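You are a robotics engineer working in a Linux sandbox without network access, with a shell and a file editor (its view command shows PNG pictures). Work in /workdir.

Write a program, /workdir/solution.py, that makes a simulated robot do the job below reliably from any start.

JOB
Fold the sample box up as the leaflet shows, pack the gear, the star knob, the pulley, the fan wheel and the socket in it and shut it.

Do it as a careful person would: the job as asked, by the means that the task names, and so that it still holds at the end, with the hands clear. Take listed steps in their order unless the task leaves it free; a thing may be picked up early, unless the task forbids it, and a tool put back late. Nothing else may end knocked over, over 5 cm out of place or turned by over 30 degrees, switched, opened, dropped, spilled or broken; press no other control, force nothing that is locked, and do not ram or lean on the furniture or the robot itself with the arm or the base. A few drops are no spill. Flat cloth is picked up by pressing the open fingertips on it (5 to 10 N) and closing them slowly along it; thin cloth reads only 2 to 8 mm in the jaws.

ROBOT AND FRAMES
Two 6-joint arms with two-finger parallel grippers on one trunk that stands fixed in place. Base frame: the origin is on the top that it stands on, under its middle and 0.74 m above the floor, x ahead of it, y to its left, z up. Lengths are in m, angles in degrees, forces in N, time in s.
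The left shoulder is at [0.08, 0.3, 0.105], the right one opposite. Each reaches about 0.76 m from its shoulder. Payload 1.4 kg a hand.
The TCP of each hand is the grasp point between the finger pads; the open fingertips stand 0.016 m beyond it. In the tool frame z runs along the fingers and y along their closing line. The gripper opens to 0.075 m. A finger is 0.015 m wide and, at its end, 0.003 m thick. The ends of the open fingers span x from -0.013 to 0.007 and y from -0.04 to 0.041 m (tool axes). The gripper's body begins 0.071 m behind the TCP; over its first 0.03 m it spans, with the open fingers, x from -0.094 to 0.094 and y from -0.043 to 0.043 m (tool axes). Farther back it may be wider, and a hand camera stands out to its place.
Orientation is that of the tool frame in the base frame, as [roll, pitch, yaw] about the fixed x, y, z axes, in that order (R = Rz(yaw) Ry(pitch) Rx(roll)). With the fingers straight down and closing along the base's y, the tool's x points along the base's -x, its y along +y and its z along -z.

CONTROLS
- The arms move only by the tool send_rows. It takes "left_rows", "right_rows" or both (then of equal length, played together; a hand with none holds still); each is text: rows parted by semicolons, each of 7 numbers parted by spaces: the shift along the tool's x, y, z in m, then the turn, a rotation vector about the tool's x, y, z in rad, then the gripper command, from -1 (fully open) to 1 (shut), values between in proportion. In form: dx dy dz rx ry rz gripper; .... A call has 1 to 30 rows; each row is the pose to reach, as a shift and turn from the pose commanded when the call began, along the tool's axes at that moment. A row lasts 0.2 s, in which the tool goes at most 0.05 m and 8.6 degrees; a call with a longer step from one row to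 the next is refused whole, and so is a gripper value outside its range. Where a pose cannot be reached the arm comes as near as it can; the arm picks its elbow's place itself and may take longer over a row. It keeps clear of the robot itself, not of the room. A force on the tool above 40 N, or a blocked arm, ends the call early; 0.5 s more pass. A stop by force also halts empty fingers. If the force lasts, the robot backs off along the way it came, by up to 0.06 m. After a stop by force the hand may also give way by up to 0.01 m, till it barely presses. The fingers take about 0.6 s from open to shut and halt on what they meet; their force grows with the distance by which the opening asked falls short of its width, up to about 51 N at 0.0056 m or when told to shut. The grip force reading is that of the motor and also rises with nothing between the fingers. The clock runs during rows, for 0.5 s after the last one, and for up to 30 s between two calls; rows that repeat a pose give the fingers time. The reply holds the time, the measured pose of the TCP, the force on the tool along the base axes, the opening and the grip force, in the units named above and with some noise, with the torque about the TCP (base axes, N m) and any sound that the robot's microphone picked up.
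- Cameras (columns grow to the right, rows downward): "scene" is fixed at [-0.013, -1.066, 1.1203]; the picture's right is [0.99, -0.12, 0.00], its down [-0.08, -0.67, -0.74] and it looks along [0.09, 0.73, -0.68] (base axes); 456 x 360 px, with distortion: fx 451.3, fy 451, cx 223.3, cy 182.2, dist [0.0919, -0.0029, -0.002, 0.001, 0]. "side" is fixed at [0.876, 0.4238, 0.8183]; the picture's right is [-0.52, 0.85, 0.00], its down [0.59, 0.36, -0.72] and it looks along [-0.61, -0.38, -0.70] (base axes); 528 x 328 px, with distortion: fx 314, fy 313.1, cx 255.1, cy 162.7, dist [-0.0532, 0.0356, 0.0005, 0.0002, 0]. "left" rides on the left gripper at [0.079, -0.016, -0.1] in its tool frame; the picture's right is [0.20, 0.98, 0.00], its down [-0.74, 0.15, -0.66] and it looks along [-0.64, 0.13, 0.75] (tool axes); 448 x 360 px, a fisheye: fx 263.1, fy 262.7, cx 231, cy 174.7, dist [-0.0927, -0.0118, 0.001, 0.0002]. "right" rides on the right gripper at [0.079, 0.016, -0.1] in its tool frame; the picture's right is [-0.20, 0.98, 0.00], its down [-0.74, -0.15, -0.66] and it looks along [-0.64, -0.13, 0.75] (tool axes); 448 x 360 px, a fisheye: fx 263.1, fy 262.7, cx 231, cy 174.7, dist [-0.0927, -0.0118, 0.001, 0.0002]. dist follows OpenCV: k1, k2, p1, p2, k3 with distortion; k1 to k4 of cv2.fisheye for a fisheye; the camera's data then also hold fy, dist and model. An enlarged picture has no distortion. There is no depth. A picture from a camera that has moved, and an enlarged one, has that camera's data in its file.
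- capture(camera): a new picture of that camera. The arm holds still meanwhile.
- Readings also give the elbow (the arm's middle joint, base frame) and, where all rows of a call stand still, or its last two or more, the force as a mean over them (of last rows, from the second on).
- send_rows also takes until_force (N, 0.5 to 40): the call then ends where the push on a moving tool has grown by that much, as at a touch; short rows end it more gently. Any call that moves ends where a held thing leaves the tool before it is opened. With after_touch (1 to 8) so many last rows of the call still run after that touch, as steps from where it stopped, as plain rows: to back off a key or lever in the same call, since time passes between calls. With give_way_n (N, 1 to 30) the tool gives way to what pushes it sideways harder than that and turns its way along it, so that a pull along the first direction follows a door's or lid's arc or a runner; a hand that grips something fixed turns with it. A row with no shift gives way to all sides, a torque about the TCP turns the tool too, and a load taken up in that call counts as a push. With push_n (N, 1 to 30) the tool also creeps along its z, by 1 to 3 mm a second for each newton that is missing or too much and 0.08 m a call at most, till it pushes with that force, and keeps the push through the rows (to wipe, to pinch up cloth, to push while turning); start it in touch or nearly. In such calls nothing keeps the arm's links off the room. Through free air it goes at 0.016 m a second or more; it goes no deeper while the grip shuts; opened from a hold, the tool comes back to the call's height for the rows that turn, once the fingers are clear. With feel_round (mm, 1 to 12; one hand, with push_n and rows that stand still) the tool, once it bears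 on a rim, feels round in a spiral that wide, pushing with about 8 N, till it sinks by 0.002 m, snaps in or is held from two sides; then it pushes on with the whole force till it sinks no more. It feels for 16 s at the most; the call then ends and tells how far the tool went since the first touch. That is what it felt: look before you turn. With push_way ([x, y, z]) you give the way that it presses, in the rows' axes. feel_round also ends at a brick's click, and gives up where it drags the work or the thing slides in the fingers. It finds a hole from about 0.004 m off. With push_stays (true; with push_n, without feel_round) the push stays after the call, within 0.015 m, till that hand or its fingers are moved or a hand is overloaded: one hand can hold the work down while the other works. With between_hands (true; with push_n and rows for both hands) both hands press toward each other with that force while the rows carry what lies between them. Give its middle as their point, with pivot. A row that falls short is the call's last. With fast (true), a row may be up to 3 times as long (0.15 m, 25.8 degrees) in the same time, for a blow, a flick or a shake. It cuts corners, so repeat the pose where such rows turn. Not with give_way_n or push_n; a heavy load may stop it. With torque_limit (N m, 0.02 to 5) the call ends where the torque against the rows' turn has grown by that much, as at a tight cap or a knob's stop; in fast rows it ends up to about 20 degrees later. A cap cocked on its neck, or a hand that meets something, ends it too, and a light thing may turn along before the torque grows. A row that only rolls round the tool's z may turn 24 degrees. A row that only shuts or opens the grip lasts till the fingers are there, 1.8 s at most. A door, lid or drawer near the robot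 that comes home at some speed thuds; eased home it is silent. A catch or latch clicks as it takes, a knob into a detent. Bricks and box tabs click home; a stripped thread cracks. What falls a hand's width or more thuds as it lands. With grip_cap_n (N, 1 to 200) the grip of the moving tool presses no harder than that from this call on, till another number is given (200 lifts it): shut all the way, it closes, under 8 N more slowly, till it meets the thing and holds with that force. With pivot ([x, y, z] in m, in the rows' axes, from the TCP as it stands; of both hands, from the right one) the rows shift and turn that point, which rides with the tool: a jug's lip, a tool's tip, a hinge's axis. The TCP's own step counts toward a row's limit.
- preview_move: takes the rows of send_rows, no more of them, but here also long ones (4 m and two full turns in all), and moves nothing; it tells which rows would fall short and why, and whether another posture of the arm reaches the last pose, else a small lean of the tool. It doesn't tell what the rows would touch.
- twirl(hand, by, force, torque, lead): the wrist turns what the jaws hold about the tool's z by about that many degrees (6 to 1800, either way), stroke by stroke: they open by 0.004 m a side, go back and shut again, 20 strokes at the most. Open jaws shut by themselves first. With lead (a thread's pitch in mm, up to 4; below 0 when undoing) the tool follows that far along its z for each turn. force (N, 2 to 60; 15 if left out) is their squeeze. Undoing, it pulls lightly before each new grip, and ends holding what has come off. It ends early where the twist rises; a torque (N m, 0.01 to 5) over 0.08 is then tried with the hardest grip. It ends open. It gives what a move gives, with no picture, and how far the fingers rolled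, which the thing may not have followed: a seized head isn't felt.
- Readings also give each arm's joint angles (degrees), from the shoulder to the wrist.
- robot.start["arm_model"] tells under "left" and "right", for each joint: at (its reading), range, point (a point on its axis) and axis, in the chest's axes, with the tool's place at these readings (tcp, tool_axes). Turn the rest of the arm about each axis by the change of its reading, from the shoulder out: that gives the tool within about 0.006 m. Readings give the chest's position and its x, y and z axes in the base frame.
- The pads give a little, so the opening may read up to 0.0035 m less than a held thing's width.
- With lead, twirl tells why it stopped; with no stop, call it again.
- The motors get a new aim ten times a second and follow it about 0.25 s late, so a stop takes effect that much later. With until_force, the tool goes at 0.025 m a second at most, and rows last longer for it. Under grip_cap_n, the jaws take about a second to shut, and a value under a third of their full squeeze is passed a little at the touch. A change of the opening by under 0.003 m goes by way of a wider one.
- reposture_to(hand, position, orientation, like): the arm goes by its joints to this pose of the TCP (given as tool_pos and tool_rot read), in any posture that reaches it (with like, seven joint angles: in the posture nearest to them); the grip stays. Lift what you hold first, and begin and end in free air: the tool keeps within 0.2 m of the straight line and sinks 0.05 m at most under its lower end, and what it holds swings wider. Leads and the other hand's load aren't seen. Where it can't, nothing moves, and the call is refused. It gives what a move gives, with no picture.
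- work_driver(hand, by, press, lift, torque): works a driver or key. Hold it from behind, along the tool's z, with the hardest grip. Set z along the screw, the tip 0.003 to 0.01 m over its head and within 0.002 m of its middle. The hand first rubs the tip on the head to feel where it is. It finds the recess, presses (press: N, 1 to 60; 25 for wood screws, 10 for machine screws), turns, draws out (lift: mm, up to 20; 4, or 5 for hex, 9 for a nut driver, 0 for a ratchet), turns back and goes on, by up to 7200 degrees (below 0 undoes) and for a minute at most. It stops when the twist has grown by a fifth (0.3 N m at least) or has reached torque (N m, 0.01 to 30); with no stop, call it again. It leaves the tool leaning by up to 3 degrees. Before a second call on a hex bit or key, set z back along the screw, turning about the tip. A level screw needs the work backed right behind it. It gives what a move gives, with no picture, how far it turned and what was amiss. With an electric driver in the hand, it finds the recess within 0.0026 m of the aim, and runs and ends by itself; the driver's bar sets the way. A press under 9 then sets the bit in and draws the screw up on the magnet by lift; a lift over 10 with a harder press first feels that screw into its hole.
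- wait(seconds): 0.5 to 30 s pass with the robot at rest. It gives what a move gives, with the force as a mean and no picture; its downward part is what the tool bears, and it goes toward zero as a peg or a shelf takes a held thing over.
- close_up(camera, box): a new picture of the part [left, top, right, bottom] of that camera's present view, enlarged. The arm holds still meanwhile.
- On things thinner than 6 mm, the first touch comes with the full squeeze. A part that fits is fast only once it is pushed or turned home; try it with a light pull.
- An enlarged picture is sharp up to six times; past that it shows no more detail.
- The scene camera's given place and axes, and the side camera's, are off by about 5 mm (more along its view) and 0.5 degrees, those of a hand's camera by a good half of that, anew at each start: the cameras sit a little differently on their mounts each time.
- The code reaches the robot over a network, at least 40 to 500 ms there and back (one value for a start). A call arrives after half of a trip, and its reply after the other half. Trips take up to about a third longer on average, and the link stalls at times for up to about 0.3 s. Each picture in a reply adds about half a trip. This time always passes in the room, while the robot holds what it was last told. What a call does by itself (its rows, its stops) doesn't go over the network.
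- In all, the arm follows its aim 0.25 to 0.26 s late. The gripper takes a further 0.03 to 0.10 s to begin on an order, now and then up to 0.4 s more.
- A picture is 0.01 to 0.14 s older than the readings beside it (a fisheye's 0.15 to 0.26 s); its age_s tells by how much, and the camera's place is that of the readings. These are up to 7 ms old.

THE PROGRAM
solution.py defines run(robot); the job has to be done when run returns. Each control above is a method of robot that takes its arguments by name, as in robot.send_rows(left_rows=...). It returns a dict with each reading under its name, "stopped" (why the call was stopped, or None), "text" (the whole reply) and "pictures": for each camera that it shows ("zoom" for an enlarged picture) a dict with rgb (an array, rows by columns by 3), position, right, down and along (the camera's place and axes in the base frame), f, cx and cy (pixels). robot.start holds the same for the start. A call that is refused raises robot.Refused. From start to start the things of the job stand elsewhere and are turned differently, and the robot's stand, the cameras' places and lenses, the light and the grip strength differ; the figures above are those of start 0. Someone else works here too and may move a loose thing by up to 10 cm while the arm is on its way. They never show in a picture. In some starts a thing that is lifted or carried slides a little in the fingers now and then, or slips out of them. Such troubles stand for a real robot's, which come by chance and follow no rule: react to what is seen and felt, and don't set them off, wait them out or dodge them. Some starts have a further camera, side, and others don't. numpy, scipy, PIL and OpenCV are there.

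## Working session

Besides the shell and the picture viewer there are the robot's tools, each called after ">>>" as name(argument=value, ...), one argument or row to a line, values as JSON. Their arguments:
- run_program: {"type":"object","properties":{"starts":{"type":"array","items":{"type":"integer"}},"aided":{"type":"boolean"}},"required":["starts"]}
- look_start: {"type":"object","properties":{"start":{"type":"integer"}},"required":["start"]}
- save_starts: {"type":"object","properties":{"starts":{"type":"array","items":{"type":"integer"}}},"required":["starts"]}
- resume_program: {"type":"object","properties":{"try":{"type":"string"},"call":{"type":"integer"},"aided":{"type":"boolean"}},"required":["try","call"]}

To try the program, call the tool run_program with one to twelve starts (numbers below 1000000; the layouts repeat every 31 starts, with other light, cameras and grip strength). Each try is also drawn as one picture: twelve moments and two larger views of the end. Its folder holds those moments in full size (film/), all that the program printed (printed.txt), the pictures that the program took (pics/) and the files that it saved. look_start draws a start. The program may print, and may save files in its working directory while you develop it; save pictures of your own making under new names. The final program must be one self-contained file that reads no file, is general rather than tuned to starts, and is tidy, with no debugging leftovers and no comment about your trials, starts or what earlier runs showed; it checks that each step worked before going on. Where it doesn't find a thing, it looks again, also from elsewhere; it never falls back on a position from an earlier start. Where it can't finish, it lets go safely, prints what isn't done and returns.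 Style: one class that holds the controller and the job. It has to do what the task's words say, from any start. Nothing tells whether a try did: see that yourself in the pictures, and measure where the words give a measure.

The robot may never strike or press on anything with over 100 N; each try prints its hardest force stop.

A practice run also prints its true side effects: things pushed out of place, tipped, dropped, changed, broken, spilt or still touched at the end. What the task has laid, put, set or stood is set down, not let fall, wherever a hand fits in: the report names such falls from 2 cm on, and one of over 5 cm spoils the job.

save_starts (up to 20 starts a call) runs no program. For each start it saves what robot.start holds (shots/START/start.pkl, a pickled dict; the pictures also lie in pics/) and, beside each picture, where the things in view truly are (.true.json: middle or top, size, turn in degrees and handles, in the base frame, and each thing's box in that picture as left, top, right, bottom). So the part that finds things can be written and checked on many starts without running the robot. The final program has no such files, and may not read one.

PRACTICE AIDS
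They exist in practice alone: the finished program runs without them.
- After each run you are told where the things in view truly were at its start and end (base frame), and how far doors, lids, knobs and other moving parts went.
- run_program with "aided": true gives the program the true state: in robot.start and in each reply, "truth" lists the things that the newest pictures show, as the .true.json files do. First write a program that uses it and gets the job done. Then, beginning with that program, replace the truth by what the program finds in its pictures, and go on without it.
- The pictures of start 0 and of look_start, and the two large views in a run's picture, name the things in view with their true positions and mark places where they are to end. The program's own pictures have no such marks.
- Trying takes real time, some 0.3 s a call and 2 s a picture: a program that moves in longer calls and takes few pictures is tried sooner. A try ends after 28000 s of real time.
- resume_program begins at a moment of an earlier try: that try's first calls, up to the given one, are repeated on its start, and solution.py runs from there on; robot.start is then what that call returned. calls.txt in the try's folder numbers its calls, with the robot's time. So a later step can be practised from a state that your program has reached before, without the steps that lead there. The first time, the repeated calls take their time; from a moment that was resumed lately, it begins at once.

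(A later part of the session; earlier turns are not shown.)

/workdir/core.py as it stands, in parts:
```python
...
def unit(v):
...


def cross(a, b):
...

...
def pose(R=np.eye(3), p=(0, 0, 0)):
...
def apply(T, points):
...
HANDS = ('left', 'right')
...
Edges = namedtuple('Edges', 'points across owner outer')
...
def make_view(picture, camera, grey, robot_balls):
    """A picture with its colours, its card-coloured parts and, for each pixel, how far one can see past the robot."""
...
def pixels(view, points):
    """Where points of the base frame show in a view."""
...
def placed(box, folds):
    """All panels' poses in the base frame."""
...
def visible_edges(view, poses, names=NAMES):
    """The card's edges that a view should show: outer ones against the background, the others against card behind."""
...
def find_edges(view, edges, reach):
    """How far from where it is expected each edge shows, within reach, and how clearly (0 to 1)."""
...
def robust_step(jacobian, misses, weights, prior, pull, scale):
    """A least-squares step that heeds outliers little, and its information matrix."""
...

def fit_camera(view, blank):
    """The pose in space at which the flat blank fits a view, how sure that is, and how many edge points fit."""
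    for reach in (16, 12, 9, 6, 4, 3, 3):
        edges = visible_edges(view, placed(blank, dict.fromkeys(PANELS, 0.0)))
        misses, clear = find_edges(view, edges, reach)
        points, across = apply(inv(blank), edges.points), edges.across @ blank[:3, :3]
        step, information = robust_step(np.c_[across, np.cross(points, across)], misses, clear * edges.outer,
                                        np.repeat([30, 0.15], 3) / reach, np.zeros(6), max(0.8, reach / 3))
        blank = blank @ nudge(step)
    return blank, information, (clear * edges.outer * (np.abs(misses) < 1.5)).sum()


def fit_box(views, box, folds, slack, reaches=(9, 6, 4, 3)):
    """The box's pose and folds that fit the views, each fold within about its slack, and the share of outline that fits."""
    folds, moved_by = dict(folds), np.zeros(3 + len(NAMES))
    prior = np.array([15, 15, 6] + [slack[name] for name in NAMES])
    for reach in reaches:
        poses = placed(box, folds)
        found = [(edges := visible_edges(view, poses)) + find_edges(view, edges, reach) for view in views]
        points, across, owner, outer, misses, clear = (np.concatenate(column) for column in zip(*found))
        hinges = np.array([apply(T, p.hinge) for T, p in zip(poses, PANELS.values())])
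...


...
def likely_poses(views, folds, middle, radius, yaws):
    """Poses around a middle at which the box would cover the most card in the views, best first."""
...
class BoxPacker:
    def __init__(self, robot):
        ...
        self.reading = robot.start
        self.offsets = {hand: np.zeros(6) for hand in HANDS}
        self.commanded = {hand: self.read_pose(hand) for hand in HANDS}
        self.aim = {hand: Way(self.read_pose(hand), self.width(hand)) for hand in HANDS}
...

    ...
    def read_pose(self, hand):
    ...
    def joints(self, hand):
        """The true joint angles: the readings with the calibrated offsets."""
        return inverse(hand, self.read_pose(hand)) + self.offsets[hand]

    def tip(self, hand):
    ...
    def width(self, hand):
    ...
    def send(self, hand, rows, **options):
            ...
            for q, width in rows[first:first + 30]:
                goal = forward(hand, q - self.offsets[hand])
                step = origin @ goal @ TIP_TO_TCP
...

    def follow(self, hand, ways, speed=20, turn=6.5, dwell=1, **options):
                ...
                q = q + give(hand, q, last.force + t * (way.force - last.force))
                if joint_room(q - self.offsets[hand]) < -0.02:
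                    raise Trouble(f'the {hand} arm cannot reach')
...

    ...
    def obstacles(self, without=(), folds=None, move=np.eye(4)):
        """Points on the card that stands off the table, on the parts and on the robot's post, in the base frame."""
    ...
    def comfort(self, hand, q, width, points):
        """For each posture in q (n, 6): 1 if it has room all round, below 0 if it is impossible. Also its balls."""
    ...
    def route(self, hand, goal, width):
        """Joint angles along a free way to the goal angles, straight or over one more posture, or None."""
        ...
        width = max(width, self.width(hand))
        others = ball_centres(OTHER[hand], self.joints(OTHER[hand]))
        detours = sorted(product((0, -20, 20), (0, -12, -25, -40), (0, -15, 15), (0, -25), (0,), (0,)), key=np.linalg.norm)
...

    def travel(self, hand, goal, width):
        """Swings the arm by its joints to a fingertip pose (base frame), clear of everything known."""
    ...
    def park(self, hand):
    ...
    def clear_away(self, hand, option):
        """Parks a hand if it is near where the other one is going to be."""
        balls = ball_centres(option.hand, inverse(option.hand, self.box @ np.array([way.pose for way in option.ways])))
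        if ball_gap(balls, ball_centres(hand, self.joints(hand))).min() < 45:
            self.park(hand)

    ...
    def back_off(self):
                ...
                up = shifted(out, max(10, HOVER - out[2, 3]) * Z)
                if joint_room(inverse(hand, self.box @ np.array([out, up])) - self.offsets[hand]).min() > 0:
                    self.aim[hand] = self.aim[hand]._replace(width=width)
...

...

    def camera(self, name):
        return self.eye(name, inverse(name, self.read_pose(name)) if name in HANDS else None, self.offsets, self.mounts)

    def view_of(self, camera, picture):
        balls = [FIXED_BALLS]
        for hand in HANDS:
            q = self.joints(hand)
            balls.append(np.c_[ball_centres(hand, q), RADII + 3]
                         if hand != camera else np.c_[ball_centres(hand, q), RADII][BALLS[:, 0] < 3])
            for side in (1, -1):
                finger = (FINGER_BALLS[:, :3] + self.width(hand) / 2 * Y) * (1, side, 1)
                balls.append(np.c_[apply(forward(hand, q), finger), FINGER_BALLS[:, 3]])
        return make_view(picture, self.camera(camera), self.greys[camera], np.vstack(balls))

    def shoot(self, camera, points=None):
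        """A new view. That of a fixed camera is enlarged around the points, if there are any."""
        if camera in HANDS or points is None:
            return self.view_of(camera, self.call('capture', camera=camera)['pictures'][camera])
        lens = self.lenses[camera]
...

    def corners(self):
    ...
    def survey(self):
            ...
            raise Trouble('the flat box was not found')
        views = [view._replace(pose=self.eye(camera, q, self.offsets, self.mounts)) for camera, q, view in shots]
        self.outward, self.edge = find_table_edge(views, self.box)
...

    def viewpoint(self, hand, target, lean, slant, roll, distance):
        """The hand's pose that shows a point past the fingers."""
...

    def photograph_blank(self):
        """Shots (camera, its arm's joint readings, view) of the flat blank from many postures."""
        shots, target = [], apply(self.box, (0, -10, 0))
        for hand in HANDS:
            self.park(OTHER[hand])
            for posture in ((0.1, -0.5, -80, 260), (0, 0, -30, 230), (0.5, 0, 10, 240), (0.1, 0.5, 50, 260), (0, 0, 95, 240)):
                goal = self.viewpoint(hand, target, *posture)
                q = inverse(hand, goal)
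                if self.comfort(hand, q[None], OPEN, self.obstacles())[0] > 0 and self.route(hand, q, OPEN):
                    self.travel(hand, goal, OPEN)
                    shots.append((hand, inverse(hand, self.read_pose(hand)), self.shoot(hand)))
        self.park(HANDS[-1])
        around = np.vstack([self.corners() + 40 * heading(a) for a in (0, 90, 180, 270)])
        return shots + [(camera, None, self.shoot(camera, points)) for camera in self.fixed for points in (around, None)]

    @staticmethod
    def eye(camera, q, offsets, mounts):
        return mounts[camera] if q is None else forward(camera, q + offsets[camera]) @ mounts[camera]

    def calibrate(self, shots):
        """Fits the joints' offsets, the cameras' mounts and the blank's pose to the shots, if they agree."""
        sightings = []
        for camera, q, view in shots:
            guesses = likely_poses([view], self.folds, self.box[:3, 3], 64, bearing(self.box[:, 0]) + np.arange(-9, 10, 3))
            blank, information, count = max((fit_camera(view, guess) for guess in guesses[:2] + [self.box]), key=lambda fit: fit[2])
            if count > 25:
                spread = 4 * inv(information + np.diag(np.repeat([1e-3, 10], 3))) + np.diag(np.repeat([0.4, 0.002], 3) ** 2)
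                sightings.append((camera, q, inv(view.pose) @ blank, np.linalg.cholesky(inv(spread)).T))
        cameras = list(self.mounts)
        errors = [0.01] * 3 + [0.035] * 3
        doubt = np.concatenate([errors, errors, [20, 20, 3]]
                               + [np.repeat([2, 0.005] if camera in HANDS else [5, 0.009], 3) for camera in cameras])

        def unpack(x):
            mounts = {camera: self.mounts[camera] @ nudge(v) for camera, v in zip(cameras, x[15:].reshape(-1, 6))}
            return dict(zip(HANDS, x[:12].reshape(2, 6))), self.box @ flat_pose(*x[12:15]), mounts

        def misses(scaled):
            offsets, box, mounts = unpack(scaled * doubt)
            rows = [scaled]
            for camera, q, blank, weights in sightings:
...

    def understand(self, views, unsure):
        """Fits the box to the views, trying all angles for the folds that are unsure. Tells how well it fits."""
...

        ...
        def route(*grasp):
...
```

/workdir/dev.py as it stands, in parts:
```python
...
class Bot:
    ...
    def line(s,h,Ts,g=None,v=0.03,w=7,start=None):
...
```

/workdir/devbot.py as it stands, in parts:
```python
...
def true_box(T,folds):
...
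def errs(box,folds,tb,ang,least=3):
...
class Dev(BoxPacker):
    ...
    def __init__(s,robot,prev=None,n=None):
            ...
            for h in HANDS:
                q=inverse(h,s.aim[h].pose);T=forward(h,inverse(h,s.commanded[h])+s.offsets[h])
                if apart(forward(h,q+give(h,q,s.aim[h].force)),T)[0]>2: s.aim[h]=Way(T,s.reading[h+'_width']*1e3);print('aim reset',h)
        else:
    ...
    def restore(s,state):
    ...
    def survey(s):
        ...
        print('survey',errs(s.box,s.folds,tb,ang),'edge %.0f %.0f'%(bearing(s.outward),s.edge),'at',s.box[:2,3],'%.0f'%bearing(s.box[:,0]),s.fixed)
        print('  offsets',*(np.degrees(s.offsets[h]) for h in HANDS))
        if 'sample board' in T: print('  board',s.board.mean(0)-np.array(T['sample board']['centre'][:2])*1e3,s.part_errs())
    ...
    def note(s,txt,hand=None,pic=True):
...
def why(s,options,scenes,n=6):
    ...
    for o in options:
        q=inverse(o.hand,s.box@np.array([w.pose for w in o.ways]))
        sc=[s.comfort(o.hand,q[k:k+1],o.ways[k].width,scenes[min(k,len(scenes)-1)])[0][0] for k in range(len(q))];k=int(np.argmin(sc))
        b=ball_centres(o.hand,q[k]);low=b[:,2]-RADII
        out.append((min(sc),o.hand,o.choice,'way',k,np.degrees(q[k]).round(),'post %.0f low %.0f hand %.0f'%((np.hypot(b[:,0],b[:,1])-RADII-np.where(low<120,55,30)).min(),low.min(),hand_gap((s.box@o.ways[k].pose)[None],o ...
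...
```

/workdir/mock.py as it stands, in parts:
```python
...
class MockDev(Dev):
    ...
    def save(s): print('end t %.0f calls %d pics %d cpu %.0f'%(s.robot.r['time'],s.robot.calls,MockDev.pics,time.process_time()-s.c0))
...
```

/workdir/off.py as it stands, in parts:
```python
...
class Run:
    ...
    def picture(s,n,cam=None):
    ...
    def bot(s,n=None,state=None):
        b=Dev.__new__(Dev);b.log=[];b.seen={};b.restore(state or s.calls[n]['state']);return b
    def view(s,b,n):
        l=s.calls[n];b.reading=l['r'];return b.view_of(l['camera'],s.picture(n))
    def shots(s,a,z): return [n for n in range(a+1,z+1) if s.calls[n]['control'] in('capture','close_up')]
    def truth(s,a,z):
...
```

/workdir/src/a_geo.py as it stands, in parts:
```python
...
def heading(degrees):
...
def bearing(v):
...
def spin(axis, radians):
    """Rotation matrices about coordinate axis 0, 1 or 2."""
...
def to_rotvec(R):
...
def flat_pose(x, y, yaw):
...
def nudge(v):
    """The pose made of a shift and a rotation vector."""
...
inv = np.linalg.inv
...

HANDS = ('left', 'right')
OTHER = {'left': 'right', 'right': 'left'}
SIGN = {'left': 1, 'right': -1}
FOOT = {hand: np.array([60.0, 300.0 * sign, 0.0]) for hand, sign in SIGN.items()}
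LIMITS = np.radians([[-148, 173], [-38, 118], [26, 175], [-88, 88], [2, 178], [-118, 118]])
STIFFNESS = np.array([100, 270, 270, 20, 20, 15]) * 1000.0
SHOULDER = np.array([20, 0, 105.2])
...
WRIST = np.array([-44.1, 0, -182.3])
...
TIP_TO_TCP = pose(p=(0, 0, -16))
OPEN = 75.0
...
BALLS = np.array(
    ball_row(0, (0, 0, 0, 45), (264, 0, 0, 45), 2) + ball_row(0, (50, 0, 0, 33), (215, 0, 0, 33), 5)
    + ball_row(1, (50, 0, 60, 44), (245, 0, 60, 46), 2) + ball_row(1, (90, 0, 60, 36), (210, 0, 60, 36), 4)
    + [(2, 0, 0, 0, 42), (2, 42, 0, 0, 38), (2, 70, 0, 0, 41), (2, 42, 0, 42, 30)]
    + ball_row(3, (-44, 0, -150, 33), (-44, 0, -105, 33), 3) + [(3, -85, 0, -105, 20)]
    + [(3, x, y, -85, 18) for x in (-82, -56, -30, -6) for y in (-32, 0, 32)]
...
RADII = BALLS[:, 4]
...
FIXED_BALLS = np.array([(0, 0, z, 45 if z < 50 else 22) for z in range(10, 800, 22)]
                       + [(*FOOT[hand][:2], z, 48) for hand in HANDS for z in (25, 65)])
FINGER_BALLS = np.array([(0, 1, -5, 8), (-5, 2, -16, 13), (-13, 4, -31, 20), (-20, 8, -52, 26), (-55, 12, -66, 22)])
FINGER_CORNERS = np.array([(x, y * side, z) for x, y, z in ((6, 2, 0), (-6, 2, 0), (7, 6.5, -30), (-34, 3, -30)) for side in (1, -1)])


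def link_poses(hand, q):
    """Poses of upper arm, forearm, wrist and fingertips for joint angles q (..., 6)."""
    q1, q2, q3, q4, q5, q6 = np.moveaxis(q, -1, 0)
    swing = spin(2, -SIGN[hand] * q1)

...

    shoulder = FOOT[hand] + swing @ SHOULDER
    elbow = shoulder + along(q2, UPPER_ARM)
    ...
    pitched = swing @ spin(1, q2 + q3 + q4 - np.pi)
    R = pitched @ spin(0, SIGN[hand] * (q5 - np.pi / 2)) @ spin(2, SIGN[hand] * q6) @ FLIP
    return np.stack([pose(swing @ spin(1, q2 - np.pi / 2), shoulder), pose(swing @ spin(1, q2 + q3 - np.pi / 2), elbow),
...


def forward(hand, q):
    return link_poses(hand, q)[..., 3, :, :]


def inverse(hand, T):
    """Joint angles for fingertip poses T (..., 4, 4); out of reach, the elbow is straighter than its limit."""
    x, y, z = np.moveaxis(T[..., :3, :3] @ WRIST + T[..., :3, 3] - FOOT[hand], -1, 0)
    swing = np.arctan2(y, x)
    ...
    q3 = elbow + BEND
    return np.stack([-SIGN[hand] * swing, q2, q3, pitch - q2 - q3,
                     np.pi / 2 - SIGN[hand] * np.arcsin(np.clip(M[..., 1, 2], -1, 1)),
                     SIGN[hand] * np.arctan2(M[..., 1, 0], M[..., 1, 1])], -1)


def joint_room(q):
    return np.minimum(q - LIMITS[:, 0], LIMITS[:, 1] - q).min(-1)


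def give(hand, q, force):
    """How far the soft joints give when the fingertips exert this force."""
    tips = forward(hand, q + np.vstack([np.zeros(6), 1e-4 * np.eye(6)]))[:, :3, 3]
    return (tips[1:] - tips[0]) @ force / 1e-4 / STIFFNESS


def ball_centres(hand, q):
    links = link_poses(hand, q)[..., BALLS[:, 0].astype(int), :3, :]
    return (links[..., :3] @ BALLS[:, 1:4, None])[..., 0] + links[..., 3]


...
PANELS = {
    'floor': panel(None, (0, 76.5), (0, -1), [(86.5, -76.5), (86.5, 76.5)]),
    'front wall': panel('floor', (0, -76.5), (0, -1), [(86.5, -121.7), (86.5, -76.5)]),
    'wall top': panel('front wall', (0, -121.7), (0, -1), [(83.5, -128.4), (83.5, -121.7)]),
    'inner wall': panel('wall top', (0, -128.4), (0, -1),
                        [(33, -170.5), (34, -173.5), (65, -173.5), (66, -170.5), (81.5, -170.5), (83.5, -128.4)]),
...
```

View /workdir/v/a.png

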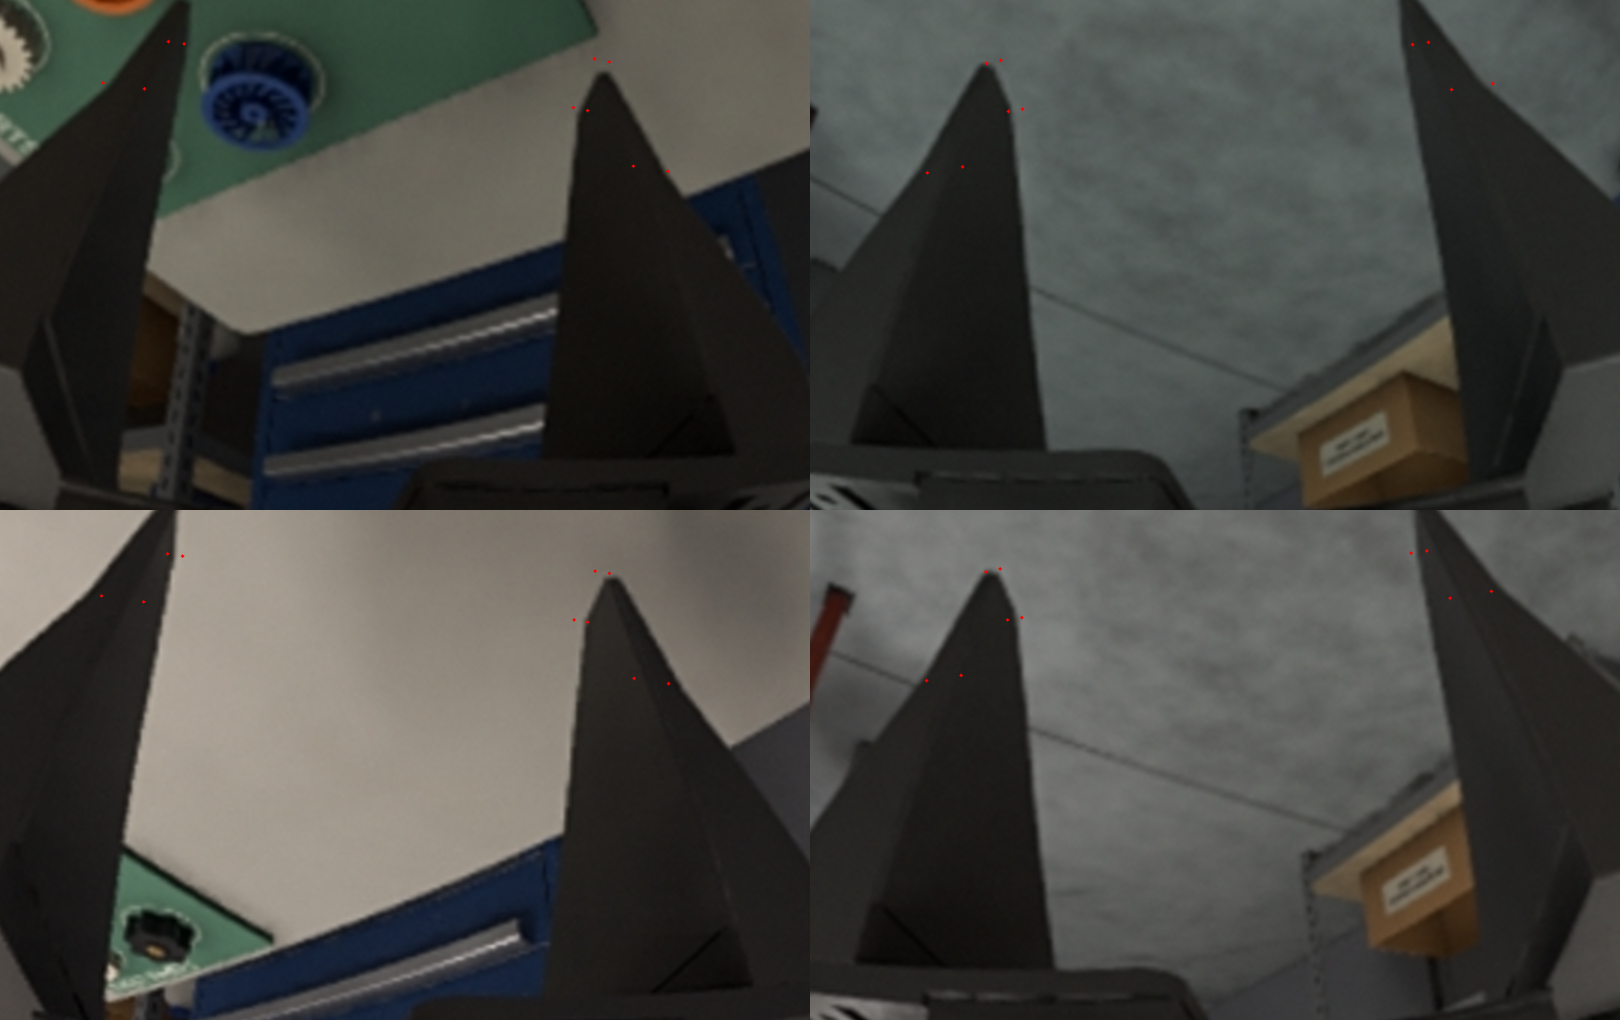

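```bash
cd /workdir; cp -r src src_v2; cp core.py core_v2.py; cat > t19.py <<'E'
from off import *
np.set_printoptions(formatter={'float_kind':lambda v:'%5.1f'%v},linewidth=220)
OUT=np.array([(-45,0,-39),(-7,0,0),(6,0,0),(6,3,0),(7,7,-30)],float)
def fedges(view,T,OUT):
    P=[];A=[]
    for side in (1,-1):
        o=apply(T,(OUT+37.5*Y)*(1,side,1))
        for k,n in((0,8),(1,3),(3,8)):
            p=np.linspace(o[k],o[k+1],n+2)[1:-1];P.append(p);A.append(side*unit(np.cross(o[k+1]-o[k],p-view.pose[:3,3])))
    P=np.vstack(P);return Edges(P,np.vstack(A),None,np.ones(len(P),bool))
V={h:[] for h in HANDS}
for st in range(31):
    S=pickle.load(open(f'shots/{st}/start.pkl','rb'))
    class Rb: start=S
    b=BoxPacker(Rb)
    for h in HANDS:
        v=b.view_of(h,S['pictures'][h]);I=cv2.GaussianBlur(np.float32(v.picture['rgb']).mean(-1),(0,0),.6);V[h].append((v._replace(card=-I/np.percentile(I,70)),b.read_pose(h)))
for h in HANDS:
    M=[]
    for v,T in V[h]:
        m,c=find_edges(v,fedges(v,T,OUT),7);M.append(np.where(c>.3,m,np.nan))
    M=np.array(M);print(h);print(np.nanmean(M,0).reshape(2,-1));print(np.nanmedian(M,0).reshape(2,-1));print(np.nanstd(M,0).reshape(2,-1));print(np.isfinite(M).sum(0).reshape(2,-1))
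v,T=V['left'][3];e=fedges(v,T,OUT);im=cv2.resize(v.picture['rgb'],None,fx=3,fy=3,interpolation=cv2.INTER_CUBIC)
for u,w in zip(pixels(v,e.points),pixels(v,e.points+3*e.across)): cv2.line(im,tuple(int(k) for k in (u+.5)*3-.5),tuple(int(k) for k in (w+.5)*3-.5),(255,0,0))
Image.fromarray(im[3*110:3*300,3*70:3*370]).save('v/a.png')
E
python3 t19.py
```

```text
left
[[  1.8   1.5   0.3   0.7   0.4   0.1   0.8   1.3   1.6   0.9   0.9  -0.2  -0.5  -0.1  -0.5  -0.3  -0.8  -0.9  -1.0]
 [ -1.6  -2.2  -2.0  -1.8  -1.2  -0.6  -0.9  -0.8  -0.5  -0.5  -1.3   0.2   0.3   0.5   0.5   0.6   0.8   1.1   0.8]]
[[  1.0   1.1   0.4  -0.1  -0.1  -0.3   0.3   0.3   1.3   0.0   0.7  -0.3  -0.2  -0.3  -0.7  -0.4  -0.8  -0.7  -0.5]
 [ -1.8  -2.5  -2.3  -2.0  -1.6  -0.9  -1.0  -0.7  -0.6  -0.6  -1.2   0.7   0.8   0.8   0.9   0.9   1.0   1.1   1.2]]
[[  4.0   3.9   3.3   3.3   2.5   2.5   2.1   2.3   2.5   2.2   1.9   3.0   2.5   2.7   2.8   2.7   2.5   2.0   2.1]
 [  3.2   2.5   2.2   2.3   2.6   2.7   2.2   2.4   2.5   2.5   2.3   2.6   2.5   2.2   2.3   2.4   2.5   2.3   2.3]]
[[20 21 21 24 27 26 21 20 22 20 18 25 23 22 24 20 21 24 23]
 [30 31 31 30 29 30 31 31 31 31 28 28 31 31 31 31 31 30 29]]
right
[[ -0.9  -0.9  -0.6  -0.2   0.0   0.2   0.3   0.3   0.4   0.3   0.3  -1.0  -0.9  -0.8  -0.8  -0.7  -0.6  -0.5  -0.4]
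 [ -3.0  -2.7  -2.3  -2.0  -1.6  -1.4  -1.2  -1.1  -0.7  -0.6  -0.7  -0.2  -0.1  -0.1  -0.1  -0.1  -0.1  -0.1  -0.0]]
[[ -1.6  -0.8  -0.8   0.2  -0.1   0.1   0.2   0.2   0.4   0.2   0.4  -1.3  -1.2  -1.1  -1.0  -1.0  -0.9  -0.8  -0.5]
 [ -2.9  -2.7  -2.3  -1.8  -1.7  -1.3  -1.3  -1.2  -0.5  -0.4  -0.4  -0.3  -0.3  -0.3  -0.3  -0.3  -0.2  -0.3  -0.2]]
[[  2.5   2.0   1.8   1.9   1.8   1.8   1.8   1.8   1.8   1.8   1.9   1.5   1.6   1.6   1.6   1.6   1.6   1.6   1.5]
 [  1.6   1.6   1.6   1.6   1.6   1.6   1.6   1.6   1.6   1.6   1.6   1.6   1.6   1.6   1.6   1.6   1.6   1.6   1.6]]
[[29 28 31 31 31 31 31 31 31 31 30 28 31 31 31 31 31 31 31]
 [31 31 31 31 31 31 31 31 31 31 31 31 31 31 31 31 31 31 31]]
```

View /workdir/v/a.png

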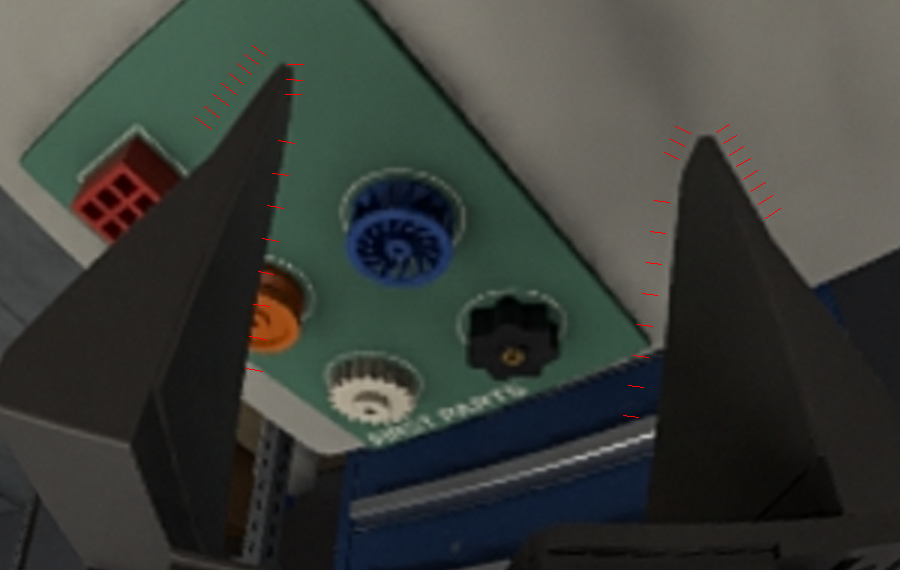

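```bash
cd /workdir; cat > t19.py <<'E'
from off import *
np.set_printoptions(formatter={'float_kind':lambda v:'%5.2f'%v},linewidth=220)
def outline(p): return [np.array([(a,0,-39),(b,0,0),(c,0,0),(c,d,0),(7,e,-30)],float) for a,b,c,d,e in p.reshape(2,5)]
def fedges(view,T,p):
    P=[];A=[]
    for side,O in zip((1,-1),outline(p)):
        o=apply(T,(O+37.5*Y)*(1,side,1))
        for k,n in((0,8),(1,3),(3,8)):
            q=np.linspace(o[k],o[k+1],n+2)[1:-1];P.append(q);A.append(side*unit(np.cross(o[k+1]-o[k],q-view.pose[:3,3])))
    P=np.vstack(P);return Edges(P,np.vstack(A),None,np.ones(len(P),bool))
V=[]
for st in range(31):
    S=pickle.load(open(f'shots/{st}/start.pkl','rb'))
    class Rb: start=S
    b=BoxPacker(Rb)
    for h in HANDS:
        v=b.view_of(h,S['pictures'][h]);I=cv2.GaussianBlur(np.float32(v.picture['rgb']).mean(-1),(0,0),.6);V.append([v._replace(card=-I/np.percentile(I,70),pose=b.mounts[h]),b.mounts[h],h])
p=np.array([-45,-7,6,3,7]*2,float);D=np.zeros((len(V),6));pr=np.repeat([2,.005],3)
for it,reach in enumerate((7,6,4,3,2,2,2,2)):
    n=len(V);H=np.diag(np.r_[np.ones(10)/9.,np.tile(pr**-2.,n)]);g=np.r_[(np.array([-45,-7,6,3,7]*2)-p)/9,(-D/pr**2).ravel()];R=[]
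    for i,(v,m,h) in enumerate(V):
        v=v._replace(pose=m@nudge(D[i]));e=fedges(v,np.eye(4),p);mi,c=find_edges(v,e,reach);w=c/(1+(mi/(reach/3))**2)**2/.3**2/3
        Jp=np.array([((fedges(v,np.eye(4),p+d).points-e.points)*e.across).sum(1) for d in np.eye(10)]).T
        pc,ac=apply(inv(v.pose),e.points),e.across@v.pose[:3,:3];Jm=-np.c_[ac,np.cross(pc,ac)]
        J=np.c_[Jp,Jm];ix=np.r_[0:10,10+6*i:16+6*i];H[np.ix_(ix,ix)]+=J.T@(J*w[:,None]);g[ix]+=J.T@(w*mi);R.append(np.where(c>.5,mi,np.nan))
    x=np.linalg.solve(H,g);p+=x[:10];D+=x[10:].reshape(-1,6);print(p,np.nanmedian(np.abs(R))*1.48)
R=np.array(R)
for k in (0,1): print(np.nanmedian(R[k::2],0).reshape(2,-1));print(D[k::2].mean(0)*np.repeat([1,57],3),D[k::2].std(0)*np.repeat([1,57],3))
print(np.sqrt(np.diag(inv(H)))[:16])
E
python3 t19.py
```

```text
[-36.46 -7.67  6.92  1.73  6.94 -34.21 -6.42  5.44  3.14  6.94] 2.0532311365008353
[-35.30 -7.27  6.53  1.98  6.96 -35.23 -6.41  6.44  2.05  6.73] 0.2674006098508835
[-34.97 -7.35  6.42  2.10  6.98 -35.31 -6.44  6.69  1.81  6.73] 0.14527164846658708
[-34.93 -7.33  6.35  2.16  6.99 -35.33 -6.42  6.76  1.74  6.74] 0.1292649382352829
[-34.88 -7.31  6.30  2.21  7.01 -35.36 -6.37  6.79  1.73  6.78] 0.12639978528022766
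[-34.87 -7.31  6.30  2.22  7.02 -35.37 -6.36  6.78  1.75  6.78] 0.12380310326814652
[-34.86 -7.30  6.30  2.22  7.02 -35.37 -6.35  6.77  1.76  6.78] 0.12413898140192031
[-34.85 -7.29  6.30  2.22  7.02 -35.37 -6.35  6.77  1.76  6.79] 0.12439929246902466
[[ 0.00  0.03  0.03  0.00  0.10 -0.00 -0.22 -0.29 -0.03  0.05 -0.09  0.04  0.01 -0.01  0.00 -0.01 -0.11 -0.06 -0.08]
 [-0.42 -0.26 -0.15  0.02  0.14  0.22  0.08 -0.05  0.10  0.03  0.02  0.01 -0.01 -0.00 -0.01  0.01  0.01  0.01  0.05]]
[ 0.77 -0.10  0.37  0.02  0.02 -0.09] [ 1.67  1.65  2.90  0.07  0.09  0.06]
[[-0.36 -0.23 -0.15  0.04  0.21  0.24  0.10 -0.00  0.02 -0.09 -0.03 -0.01 -0.04  0.04 -0.02  0.01  0.02 -0.00  0.05]
 [-0.08  0.00  0.02  0.09  0.15  0.11 -0.08 -0.25 -0.08 -0.05 -0.02 -0.02  0.01  0.03 -0.02  0.00 -0.02 -0.03 -0.00]]
[ 0.31 -0.33  0.05  0.03  0.04  0.07] [ 1.38  1.42  2.90  0.07  0.07  0.08]
[ 0.47  0.44  0.56  0.36  0.16  0.35  0.34  0.49  0.36  0.17  0.69  0.77  0.82  0.00  0.00  0.00]
```

```bash
cd /workdir; python3 - <<'E'
import re
def sub(f,pairs):
    s=open(f).read()
    for a,b in pairs:
        assert s.count(a)>=1,(f,a)
        s=s.replace(a,b)
    open(f,'w').write(s)
sub('src/a_geo.py',[
("""HANDS = ('left', 'right')
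""","""Arm = namedtuple('Arm', 'sign foot offsets')

HANDS = ('left', 'right')
"""),
("""for hand, sign in SIGN.items()}
LIMITS""","""for hand, sign in SIGN.items()}
NOMINAL = {hand: Arm(sign, pose(p=FOOT[hand]), np.zeros(6)) for hand, sign in SIGN.items()}
LIMITS"""),
("def link_poses(hand, q):\n    \"\"\"Poses of upper arm, forearm, wrist and fingertips for joint angles q (..., 6).\"\"\"\n    q1, q2, q3, q4, q5, q6 = np.moveaxis(q, -1, 0)\n    swing = spin(2, -SIGN[hand] * q1)",
 "def link_poses(arm, q):\n    \"\"\"Poses of upper arm, forearm, wrist and fingertips for the motors' angles q (..., 6).\"\"\"\n    q1, q2, q3, q4, q5, q6 = np.moveaxis(q + arm.offsets, -1, 0)\n    swing = arm.foot[:3, :3] @ spin(2, -arm.sign * q1)"),
("shoulder = FOOT[hand] + swing","shoulder = arm.foot[:3, 3] + swing"),
("spin(0, SIGN[hand] * (q5 - np.pi / 2)) @ spin(2, SIGN[hand] * q6)","spin(0, arm.sign * (q5 - np.pi / 2)) @ spin(2, arm.sign * q6)"),
("def forward(hand, q):\n    return link_poses(hand, q)","def forward(arm, q):\n    return link_poses(arm, q)"),
("def inverse(hand, T):\n    \"\"\"Joint angles for","def inverse(arm, T):\n    \"\"\"The motors' angles for"),
("    x, y, z = np.moveaxis(T[..., :3, :3] @ WRIST + T[..., :3, 3] - FOOT[hand], -1, 0)","    T = inv(arm.foot) @ T\n    x, y, z = np.moveaxis(T[..., :3, :3] @ WRIST + T[..., :3, 3], -1, 0)"),
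("[-SIGN[hand] * swing, q2","[-arm.sign * swing, q2"),
("np.pi / 2 - SIGN[hand] * np.arcsin","np.pi / 2 - arm.sign * np.arcsin"),
("SIGN[hand] * np.arctan2(M[..., 1, 0], M[..., 1, 1])], -1)","arm.sign * np.arctan2(M[..., 1, 0], M[..., 1, 1])], -1) - arm.offsets"),
("def give(hand, q, force)","def give(arm, q, force)"),("tips = forward(hand, q +","tips = forward(arm, q +"),
("def ball_centres(hand, q):\n    links = link_poses(hand, q)","def ball_centres(arm, q):\n    links = link_poses(arm, q)"),
("FINGER_CORNERS =","FINGER_OUTLINE = np.array([(-35.1, 0, -39), (-6.8, 0, 0), (6.5, 0, 0), (6.5, 2, 0), (7, 6.9, -30)])\nFINGER_CORNERS ="),
])
s=open('src/b_see.py').read()
a=s.index("def fit_camera");b=s.index("def fit_box")
s=s[:a]+'''def blank_edges(view, blank):
    return visible_edges(view, placed(blank, dict.fromkeys(PANELS, 0.0)))


def finger_edges(view, hand):
    """The outline of the open fingers, as the hand's own camera sees it."""
    points, across = [], []
    for side, (k, count) in product((1, -1), ((0, 8), (1, 3), (3, 8))):
        a, b = apply(hand, (FINGER_OUTLINE[k:k + 2] + OPEN / 2 * Y) * (1, side, 1))
        points.append(np.linspace(a, b, count + 2)[1:-1])
        across.append(side * unit(np.cross(b - a, points[-1] - view.pose[:3, 3])))
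    return Edges(np.vstack(points), np.vstack(across), None, np.ones(len(np.vstack(points)), bool))


def fit_outline(view, edges_of, thing, reaches):
    """The pose in space at which a thing's outline fits a view, how sure that is, and how many of its points fit."""
    for reach in reaches:
        edges = edges_of(view, thing)
        misses, clear = find_edges(view, edges, reach)
        points, across = apply(inv(thing), edges.points), edges.across @ thing[:3, :3]
        step, information = robust_step(np.c_[across, np.cross(points, across)], misses, clear * edges.outer,
                                        np.repeat([30, 0.15], 3) / reach, np.zeros(6), max(0.8, reach / 3))
        thing = thing @ nudge(step)
    return thing, information, (clear * edges.outer * (np.abs(misses) < 1.5)).sum()


'''+s[b:]
open('src/b_see.py','w').write(s)
sub('src/c_ctl.py',[
("        self.offsets = {hand: np.zeros(6) for hand in HANDS}\n","        self.arms = dict(NOMINAL)\n"),
('''        """The true joint angles: the readings with the calibrated offsets."""
        return inverse(hand, self.read_pose(hand)) + self.offsets[hand]
''','''        return inverse(NOMINAL[hand], self.read_pose(hand))

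    def balls(self, hand):
        return ball_centres(self.arms[hand], self.joints(hand))
'''),
("forward(hand, q - self.offsets[hand])","forward(NOMINAL[hand], q)"),
("joint_room(q - self.offsets[hand])","joint_room(q)"),
("self.box @ np.array([out, up])) - self.offsets[hand])","self.box @ np.array([out, up])))"),
("ball_centres(OTHER[hand], self.joints(OTHER[hand]))","self.balls(OTHER[hand])"),
("ball_centres(hand, self.joints(hand))","self.balls(hand)"),
("balls = ball_centres(option.hand, inverse(option.hand, self.box @ np.array([way.pose for way in option.ways])))",
 "arm = self.arms[option.hand]\n        balls = ball_centres(arm, inverse(arm, self.box @ np.array([way.pose for way in option.ways])))"),
])
s=open('src/c_ctl.py').read()
s=re.sub(r'\b(forward|inverse|give|ball_centres)\(hand,',r'\1(self.arms[hand],',s)
open('src/c_ctl.py','w').write(s)
s=open('src/d_look.py').read()
a=s.index("    def camera(self");b=s.index("    def shoot")
s=s[:a]+'''    def camera(self, name):
        return self.eye(name, self.joints(name) if name in HANDS else None, self.arms, self.mounts)

    @staticmethod
    def eye(camera, q, arms, mounts):
        return mounts[camera] if q is None else forward(arms[camera], q) @ mounts[camera]

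    def view_of(self, camera, picture):
        balls = [FIXED_BALLS]
        for hand in HANDS:
            arm = np.c_[self.balls(hand), RADII + 3]
            balls.append(arm if hand != camera else arm[BALLS[:, 0] < 3])
            for side in (1, -1):
                finger = (FINGER_BALLS[:, :3] + self.width(hand) / 2 * Y) * (1, side, 1)
                balls.append(np.c_[apply(forward(self.arms[hand], self.joints(hand)), finger), FINGER_BALLS[:, 3]])
        return make_view(picture, self.camera(camera), self.greys[camera], np.vstack(balls))

'''+s[b:]
a=s.index("    def photograph_blank");b=s.index("    def understand")
s=s[:a]+'''    def photograph_blank(self):
        """Shots (camera, its arm's joint angles, view) of the flat blank from postures that differ widely."""
        shots = []
        for hand in HANDS:
            self.park(OTHER[hand])
            goals = [self.viewpoint(hand, apply(self.box, (0, y, 0)), *posture) for y, *posture in product(
                (-40, 40), (0, 0.3, 0.6, 0.9), (-0.6, -0.3, 0, 0.3, 0.6), range(-100, 101, 40), (230, 270, 320))]
            q = inverse(self.arms[hand], np.array(goals))
            q = q[(self.comfort(hand, q, OPEN, self.obstacles())[0] > 0.5) & (np.array(goals)[:, 2, 3] > 55)]
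            heights = forward(self.arms[hand], q)[:, 2, 3]
            chosen = [self.joints(hand)]
            for _ in range(8 if len(q) else 0):
                chosen.append(q[(cdist(q, chosen).min(1) - heights / 200).argmax()])
            for posture in sorted(chosen[1:], key=lambda q: q[5]):
                if self.route(hand, posture, OPEN):
                    self.travel(hand, forward(self.arms[hand], posture), OPEN)
                    shots.append((hand, self.joints(hand), self.shoot(hand)))
        self.park(HANDS[-1])
        around = np.vstack([self.corners() + 40 * heading(a) for a in (0, 90, 180, 270)])
        return shots + [(camera, None, self.shoot(camera, points)) for camera in self.fixed for points in (around, None)]

    def sightings(self, shots):
        """Where the shots show the blank and the fingers: (camera, joint angles, thing, its pose in the camera, weights)."""
        def weights(information, least):
            spread = inv(information + np.diag(np.repeat([1e-3, 10], 3))) + np.diag(np.repeat([least, least / 200], 3) ** 2)
            return np.linalg.cholesky(inv(spread)).T

        sightings = []
        for camera, q, view in shots:
            guesses = likely_poses([view], self.folds, self.box[:3, 3], 64, bearing(self.box[:, 0]) + np.arange(-9, 10, 3))
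            fits = [fit_outline(view, blank_edges, guess, (16, 12, 9, 6, 4, 3, 3)) for guess in guesses[:2] + [self.box]]
            blank, information, count = max(fits, key=lambda fit: fit[2])
            if count > 35:
                sightings.append((camera, q, 'blank', inv(view.pose) @ blank, weights(information / 4, 0.6)))
        for hand in HANDS:
            views = [view for camera, _, view in shots if camera == hand]
            if views:
                light = np.max([cv2.GaussianBlur(np.float32(view.picture['rgb']).mean(-1), (0, 0), 0.6) for view in views], 0)
                view = views[0]._replace(pose=self.mounts[hand], card=-light / np.median(light))
                fingers, information, count = fit_outline(view, finger_edges, np.eye(4), (7, 5, 3, 2, 2))
                if count > 28:
                    sightings.append((hand, np.zeros(6), 'fingers', inv(view.pose) @ fingers, weights(information * 2, 0.3)))
        return sightings

    def calibrate(self, shots):
        """Fits the arms, the cameras' mounts and the blank's pose to the shots, if they agree.

        An arm's joints have offsets, and its foot is shifted and tilted; the errors about cancel at its first posture.
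        """
        sightings, cameras = self.sightings(shots), list(self.mounts)
        doubt = np.concatenate([[0.005, 0.012, 0.01, 0.06, 0.04, 0.06, 15, 8, 8, 0.006, 0.005, 0.002] * 2, [20, 20, 3]]
                               + [np.array([5, 5, 9, 0.009, 0.009, 0.009]) * (0.4 if camera in HANDS else 1) for camera in cameras])

        def unpack(x):
            arms = {hand: Arm(SIGN[hand], NOMINAL[hand].foot @ nudge(v[6:] + FOOT_TILT), v[:6])
                    for hand, v in zip(HANDS, x[:24].reshape(2, 12))}
            mounts = {camera: self.mounts[camera] @ nudge(v) for camera, v in zip(cameras, x[27:].reshape(-1, 6))}
            return arms, self.box @ flat_pose(*x[24:27]), mounts

        def misses(scaled):
            arms, box, mounts = unpack(scaled * doubt)
            rows = [scaled] + [((forward(arms[hand], q) - forward(NOMINAL[hand], q)) @ TIP_TO_TCP)[:3, 3] / 2
                               for hand, q in self.first_postures.items()]
            for camera, q, thing, sighted, weights in sightings:
                miss = inv(self.eye(camera, q, arms, mounts) @ sighted) @ box if thing == 'blank' else inv(mounts[camera] @ sighted)
                rows.append(weights @ np.r_[miss[:3, 3], to_rotvec(miss[:3, :3])])
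            return np.concatenate(rows)

        fit = least_squares(misses, np.zeros(len(doubt)), loss='soft_l1', f_scale=3, max_nfev=12)
        fit = least_squares(misses, fit.x, loss='cauchy', f_scale=2.5, max_nfev=12)
        misfits = np.linalg.norm(fit.fun[len(doubt) + 6:].reshape(-1, 6), axis=1)
        agreeing = [sighting[0] for sighting, misfit in zip(sightings, misfits) if misfit < 7]
        self.note(f'calibration {len(shots)} {misfits} prior {np.linalg.norm(fit.x):.1f} {np.abs(fit.x).max():.1f}')
        if min(agreeing.count(hand) for hand in HANDS) < 4 or len(agreeing) < 0.7 * len(sightings) or np.abs(fit.x).max() > 5:
            return False
        self.arms, self.box, self.mounts = unpack(fit.x * doubt)
        for hand in HANDS:
            self.aim[hand] = self.aim[hand]._replace(pose=forward(self.arms[hand], inverse(NOMINAL[hand], self.commanded[hand])))
        return True

'''+s[b:]
s=s.replace("self.eye(camera, q, self.offsets, self.mounts)","self.eye(camera, q, self.arms, self.mounts)")
open('src/d_look.py','w').write(s)
sub('src/c_ctl.py',[("        self.commanded = {","        self.first_postures = {hand: self.joints(hand) for hand in HANDS}\n        self.commanded = {")])
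sub('src/a_geo.py',[("LIMITS = np","FOOT_TILT = np.array([0, 0, 0, 0, np.radians(-0.85), 0])\nLIMITS = np")])
sub('devbot.py',[
("q=inverse(h,s.aim[h].pose);T=forward(h,inverse(h,s.commanded[h])+s.offsets[h])","A=s.arms[h];q=inverse(A,s.aim[h].pose);T=forward(A,inverse(NOMINAL[h],s.commanded[h]))"),
("forward(h,q+give(h,q,s.aim[h].force))","forward(A,q+give(A,q,s.aim[h].force))"),
("*(np.degrees(s.offsets[h]) for h in HANDS)","*((np.degrees(s.arms[h].offsets),s.arms[h].foot[:3,3]-FOOT[h]) for h in HANDS)"),
("q=inverse(o.hand,s.box","q=inverse(s.arms[o.hand],s.box"),("ball_centres(o.hand,","ball_centres(s.arms[o.hand],"),
])
sub('off.py',[("b.restore(state or s.calls[n]['state']);return b","b.restore(state or s.calls[n]['state'])\n        if not hasattr(b,'arms'): b.arms=dict(NOMINAL);r=b.reading;b.reading=s.calls[0]['r'];b.first_postures={h:b.joints(h) for h in HANDS};b.reading=r\n        return b")])
E
sh mk.sh; grep -n "offsets\|(hand, q\|(hand, self" core.py | head -40
cat > t20.py <<'E'
from off import *
for d in sorted(glob.glob('runs/049_*')):
    R=Run(d[5:]);b=R.bot(1);b.log=[];T=R.truth(0,max(R.calls));tb=true_box(T,b.folds)[0]
    ns=R.shots(0,max(R.calls));k=next(i for i,n in enumerate(ns) if R.calls[n]['camera']=='scene')+2*len(b.fixed);shots=[]
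    for n in ns[:k]:
        c=R.calls[n]['camera'];v=R.view(b,n);shots.append((c,b.joints(c) if c in HANDS else None,v))
    t=time.time();b.box=likely_poses([s[2] for s in shots], b.folds, (270, 0), 280, np.arange(0, 360, 4))[0];m0=dict(b.mounts);ok=b.calibrate(shots)
    print(d,ok,errs(b.box,b.folds,tb,{}),'%.1fs'%(time.time()-t),[s[0][0] for s in shots])
    for h in HANDS: print('    ',np.degrees(b.arms[h].offsets),b.arms[h].foot[:3,3]-FOOT[h],np.degrees(to_rotvec(b.arms[h].foot[:3,:3])),(inv(m0[h])@b.mounts[h])[:3,3])
E
python3 t20.py
```

```text
119:Arm = namedtuple('Arm', 'sign foot offsets')
160:    q1, q2, q3, q4, q5, q6 = np.moveaxis(q + arm.offsets, -1, 0)
194:                     arm.sign * np.arctan2(M[..., 1, 0], M[..., 1, 1])], -1) - arm.offsets
472:    offsets = np.arange(-int(reach / spacing) - 5, int(reach / spacing) + 6) * spacing
473:    line = uv[:, None] + offsets[:, None] * step[:, None]
478:    offsets = offsets[4:-4]
479:    peak = 1 + (np.minimum(contrast, 0.8 + contrast / 5) * (1 - 0.3 * np.abs(offsets) / offsets[-1]))[:, 1:-1].argmax(1)
482:    return offsets[peak] + between * spacing, ramp(at, 0.15, 0.55)
817:            score, balls = self.comfort(hand, q, width, points)
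832:        stops = self.route(hand, q, width)
850:            self.travel(hand, self.parking(hand), 0)
866:                score[left] = np.minimum(score[left], self.comfort(hand, q[left, k], widths, scenes[min(k, len(scenes) - 1)])[0])
1069:            q = q[(self.comfort(hand, q, OPEN, self.obstacles())[0] > 0.5) & (np.array(goals)[:, 2, 3] > 55)]
1077:                    shots.append((hand, self.joints(hand), self.shoot(hand)))
1108:        An arm's joints have offsets, and its foot is shifted and tilted; the errors about cancel at its first posture.
1 calibration 12 [4.3 9.1 4.5 13.3 10.6 3.3 8.6 10.1 8.7 6.0 6.9 1.6 0.7] prior 6.6 2.3 
runs/049_start31 False box [-21 112] -176.6  3.1s ['l', 'l', 'l', 'l', 'r', 'r', 'r', 'r', 's', 's', 's', 's']
     [0.0 0.0 0.0 0.0 0.0 0.0] [0.0 0.0 0.0] [0.0 0.0 0.0] [0.0 0.0 -0.0]
     [0.0 0.0 0.0 0.0 0.0 0.0] [0.0 0.0 0.0] [0.0 0.0 0.0] [-0.0 0.0 0.0]
1 calibration 12 [4.2 3.2 2.6 1.9 1.1 2.0 2.0 1.3 1.7 3.7 2.2 3.7 1.6 1.2] prior 6.2 2.7 
runs/049_start33 True box [-0.1 -0.8] -0.3  2.7s ['l', 'l', 'l', 'l', 'l', 'r', 'r', 'r', 's', 's', 's', 's']
     [-0.0 0.7 -0.5 -5.8 -0.1 1.5] [-25 1.9 0.5] [0.2 -0.9 0.0] [-0.4 -0.5 -0.7]
     [-0.1 -0.0 0.5 1.3 -0.9 -3.7] [9.2 0.7 -3.0] [0.0 -0.8 -0.0] [1.9 -0.3 -0.7]
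1 calibration 14 [18.5 17.3 8.0 3.3 11.3 8.6 14.0 7.0 6.7 3.1 2.9 1.0 1.1] prior 4.6 2.0 
runs/049_start34 False box [11.0 129] 178.1  2.9s ['l', 'l', 'l', 'l', 'l', 'r', 'r', 'r', 'r', 'r', 's', 's', 's', 's']
     [0.0 0.0 0.0 0.0 0.0 0.0] [0.0 0.0 0.0] [0.0 0.0 0.0] [-0.0 0.0 0.0]
     [0.0 0.0 0.0 0.0 0.0 0.0] [0.0 0.0 0.0] [0.0 0.0 0.0] [-0.0 0.0 -0.0]
1 calibration 12 [1.5 2.4 2.4 1.1 1.4 1.5 1.2 1.4 1.7 3.5 1.3 2.6 1.7 1.4] prior 6.3 2.7 
runs/049_start38 True box [-1.8 -2.7] -0.4  2.4s ['l', 'l', 'l', 'l', 'r', 'r', 'r', 'r', 's', 's', 's', 's']
     [0.1 0.2 0.1 2.3 0.8 1.2] [10.9 -0.2 -2.1] [-0.0 -0.5 -0.0] [1.6 0.9 9.7]
     [0.2 0.5 0.0 -0.5 1.1 0.8] [-0.5 -0.5 -1.0] [-0.0 -0.9 0.0] [2.8 1.5 -4.4]
1 calibration 14 [2.9 2.3 2.2 1.7 3.1 2.4 0.6 2.6 1.7 1.9 1.3 2.1 2.2 1.7 2.1 2.1] prior 5.5 2.1 
runs/049_start49 True box [1.4 -1.1] 0.0  2.9s ['l', 'l', 'l', 'l', 'l', 'r', 'r', 'r', 'r', 'r', 's', 's', 's', 's']
     [-0.1 0.3 -0.3 -1.0 -0.8 -3.4] [-2.8 -0.4 -2.8] [0.2 -1.0 0.0] [4.2 -0.5 2.3]
     [0.2 -0.1 -0.1 -3.1 1.2 1.0] [-11.6 0.4 -2.2] [-0.2 -0.7 0.0] [3.3 -3.4 2.3]
1 calibration 11 [2.5 3.3 3.1 2.7 3.8 1.8 1.6 2.4 3.4 1.9 2.4 2.6 0.7] prior 5.3 2.8 
runs/049_start53 False box [-10.2 2.2] -0.2  2.1s ['l', 'l', 'l', 'l', 'l', 'r', 'r', 's', 's', 's', 's']
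     [0.0 0.0 0.0 0.0 0.0 0.0] [0.0 0.0 0.0] [0.0 0.0 0.0] [-0.0 -0.0 0.0]
     [0.0 0.0 0.0 0.0 0.0 0.0] [0.0 0.0 0.0] [0.0 0.0 0.0] [-0.0 -0.0 0.0]
1 calibration 6 [1.0 0.9 2.3 5.9 1.9 2.1 0.7] prior 5.5 2.9 
runs/049_start54 False box [-7.1 -2.2] -0.7  1.2s ['l', 'l', 's', 's', 's', 's']
     [0.0 0.0 0.0 0.0 0.0 0.0] [0.0 0.0 0.0] [0.0 0.0 0.0] [0.0 -0.0 0.0]
     [0.0 0.0 0.0 0.0 0.0 0.0] [0.0 0.0 0.0] [0.0 0.0 0.0] [0.0 -0.0 0.0]
1 calibration 9 [0.3 2.3 2.5 2.6 1.8 1.8 2.1 1.9 4.4 0.5 1.0] prior 4.1 1.5 
runs/049_start61 False box [8.0 12.4] 4.2  1.9s ['l', 'r', 'r', 'r', 'r', 's', 's', 's', 's']
     [0.0 0.0 0.0 0.0 0.0 0.0] [0.0 0.0 0.0] [0.0 0.0 0.0] [-0.0 -0.0 0.0]
     [0.0 0.0 0.0 0.0 0.0 0.0] [0.0 0.0 0.0] [0.0 0.0 0.0] [0.0 0.0 0.0]
```

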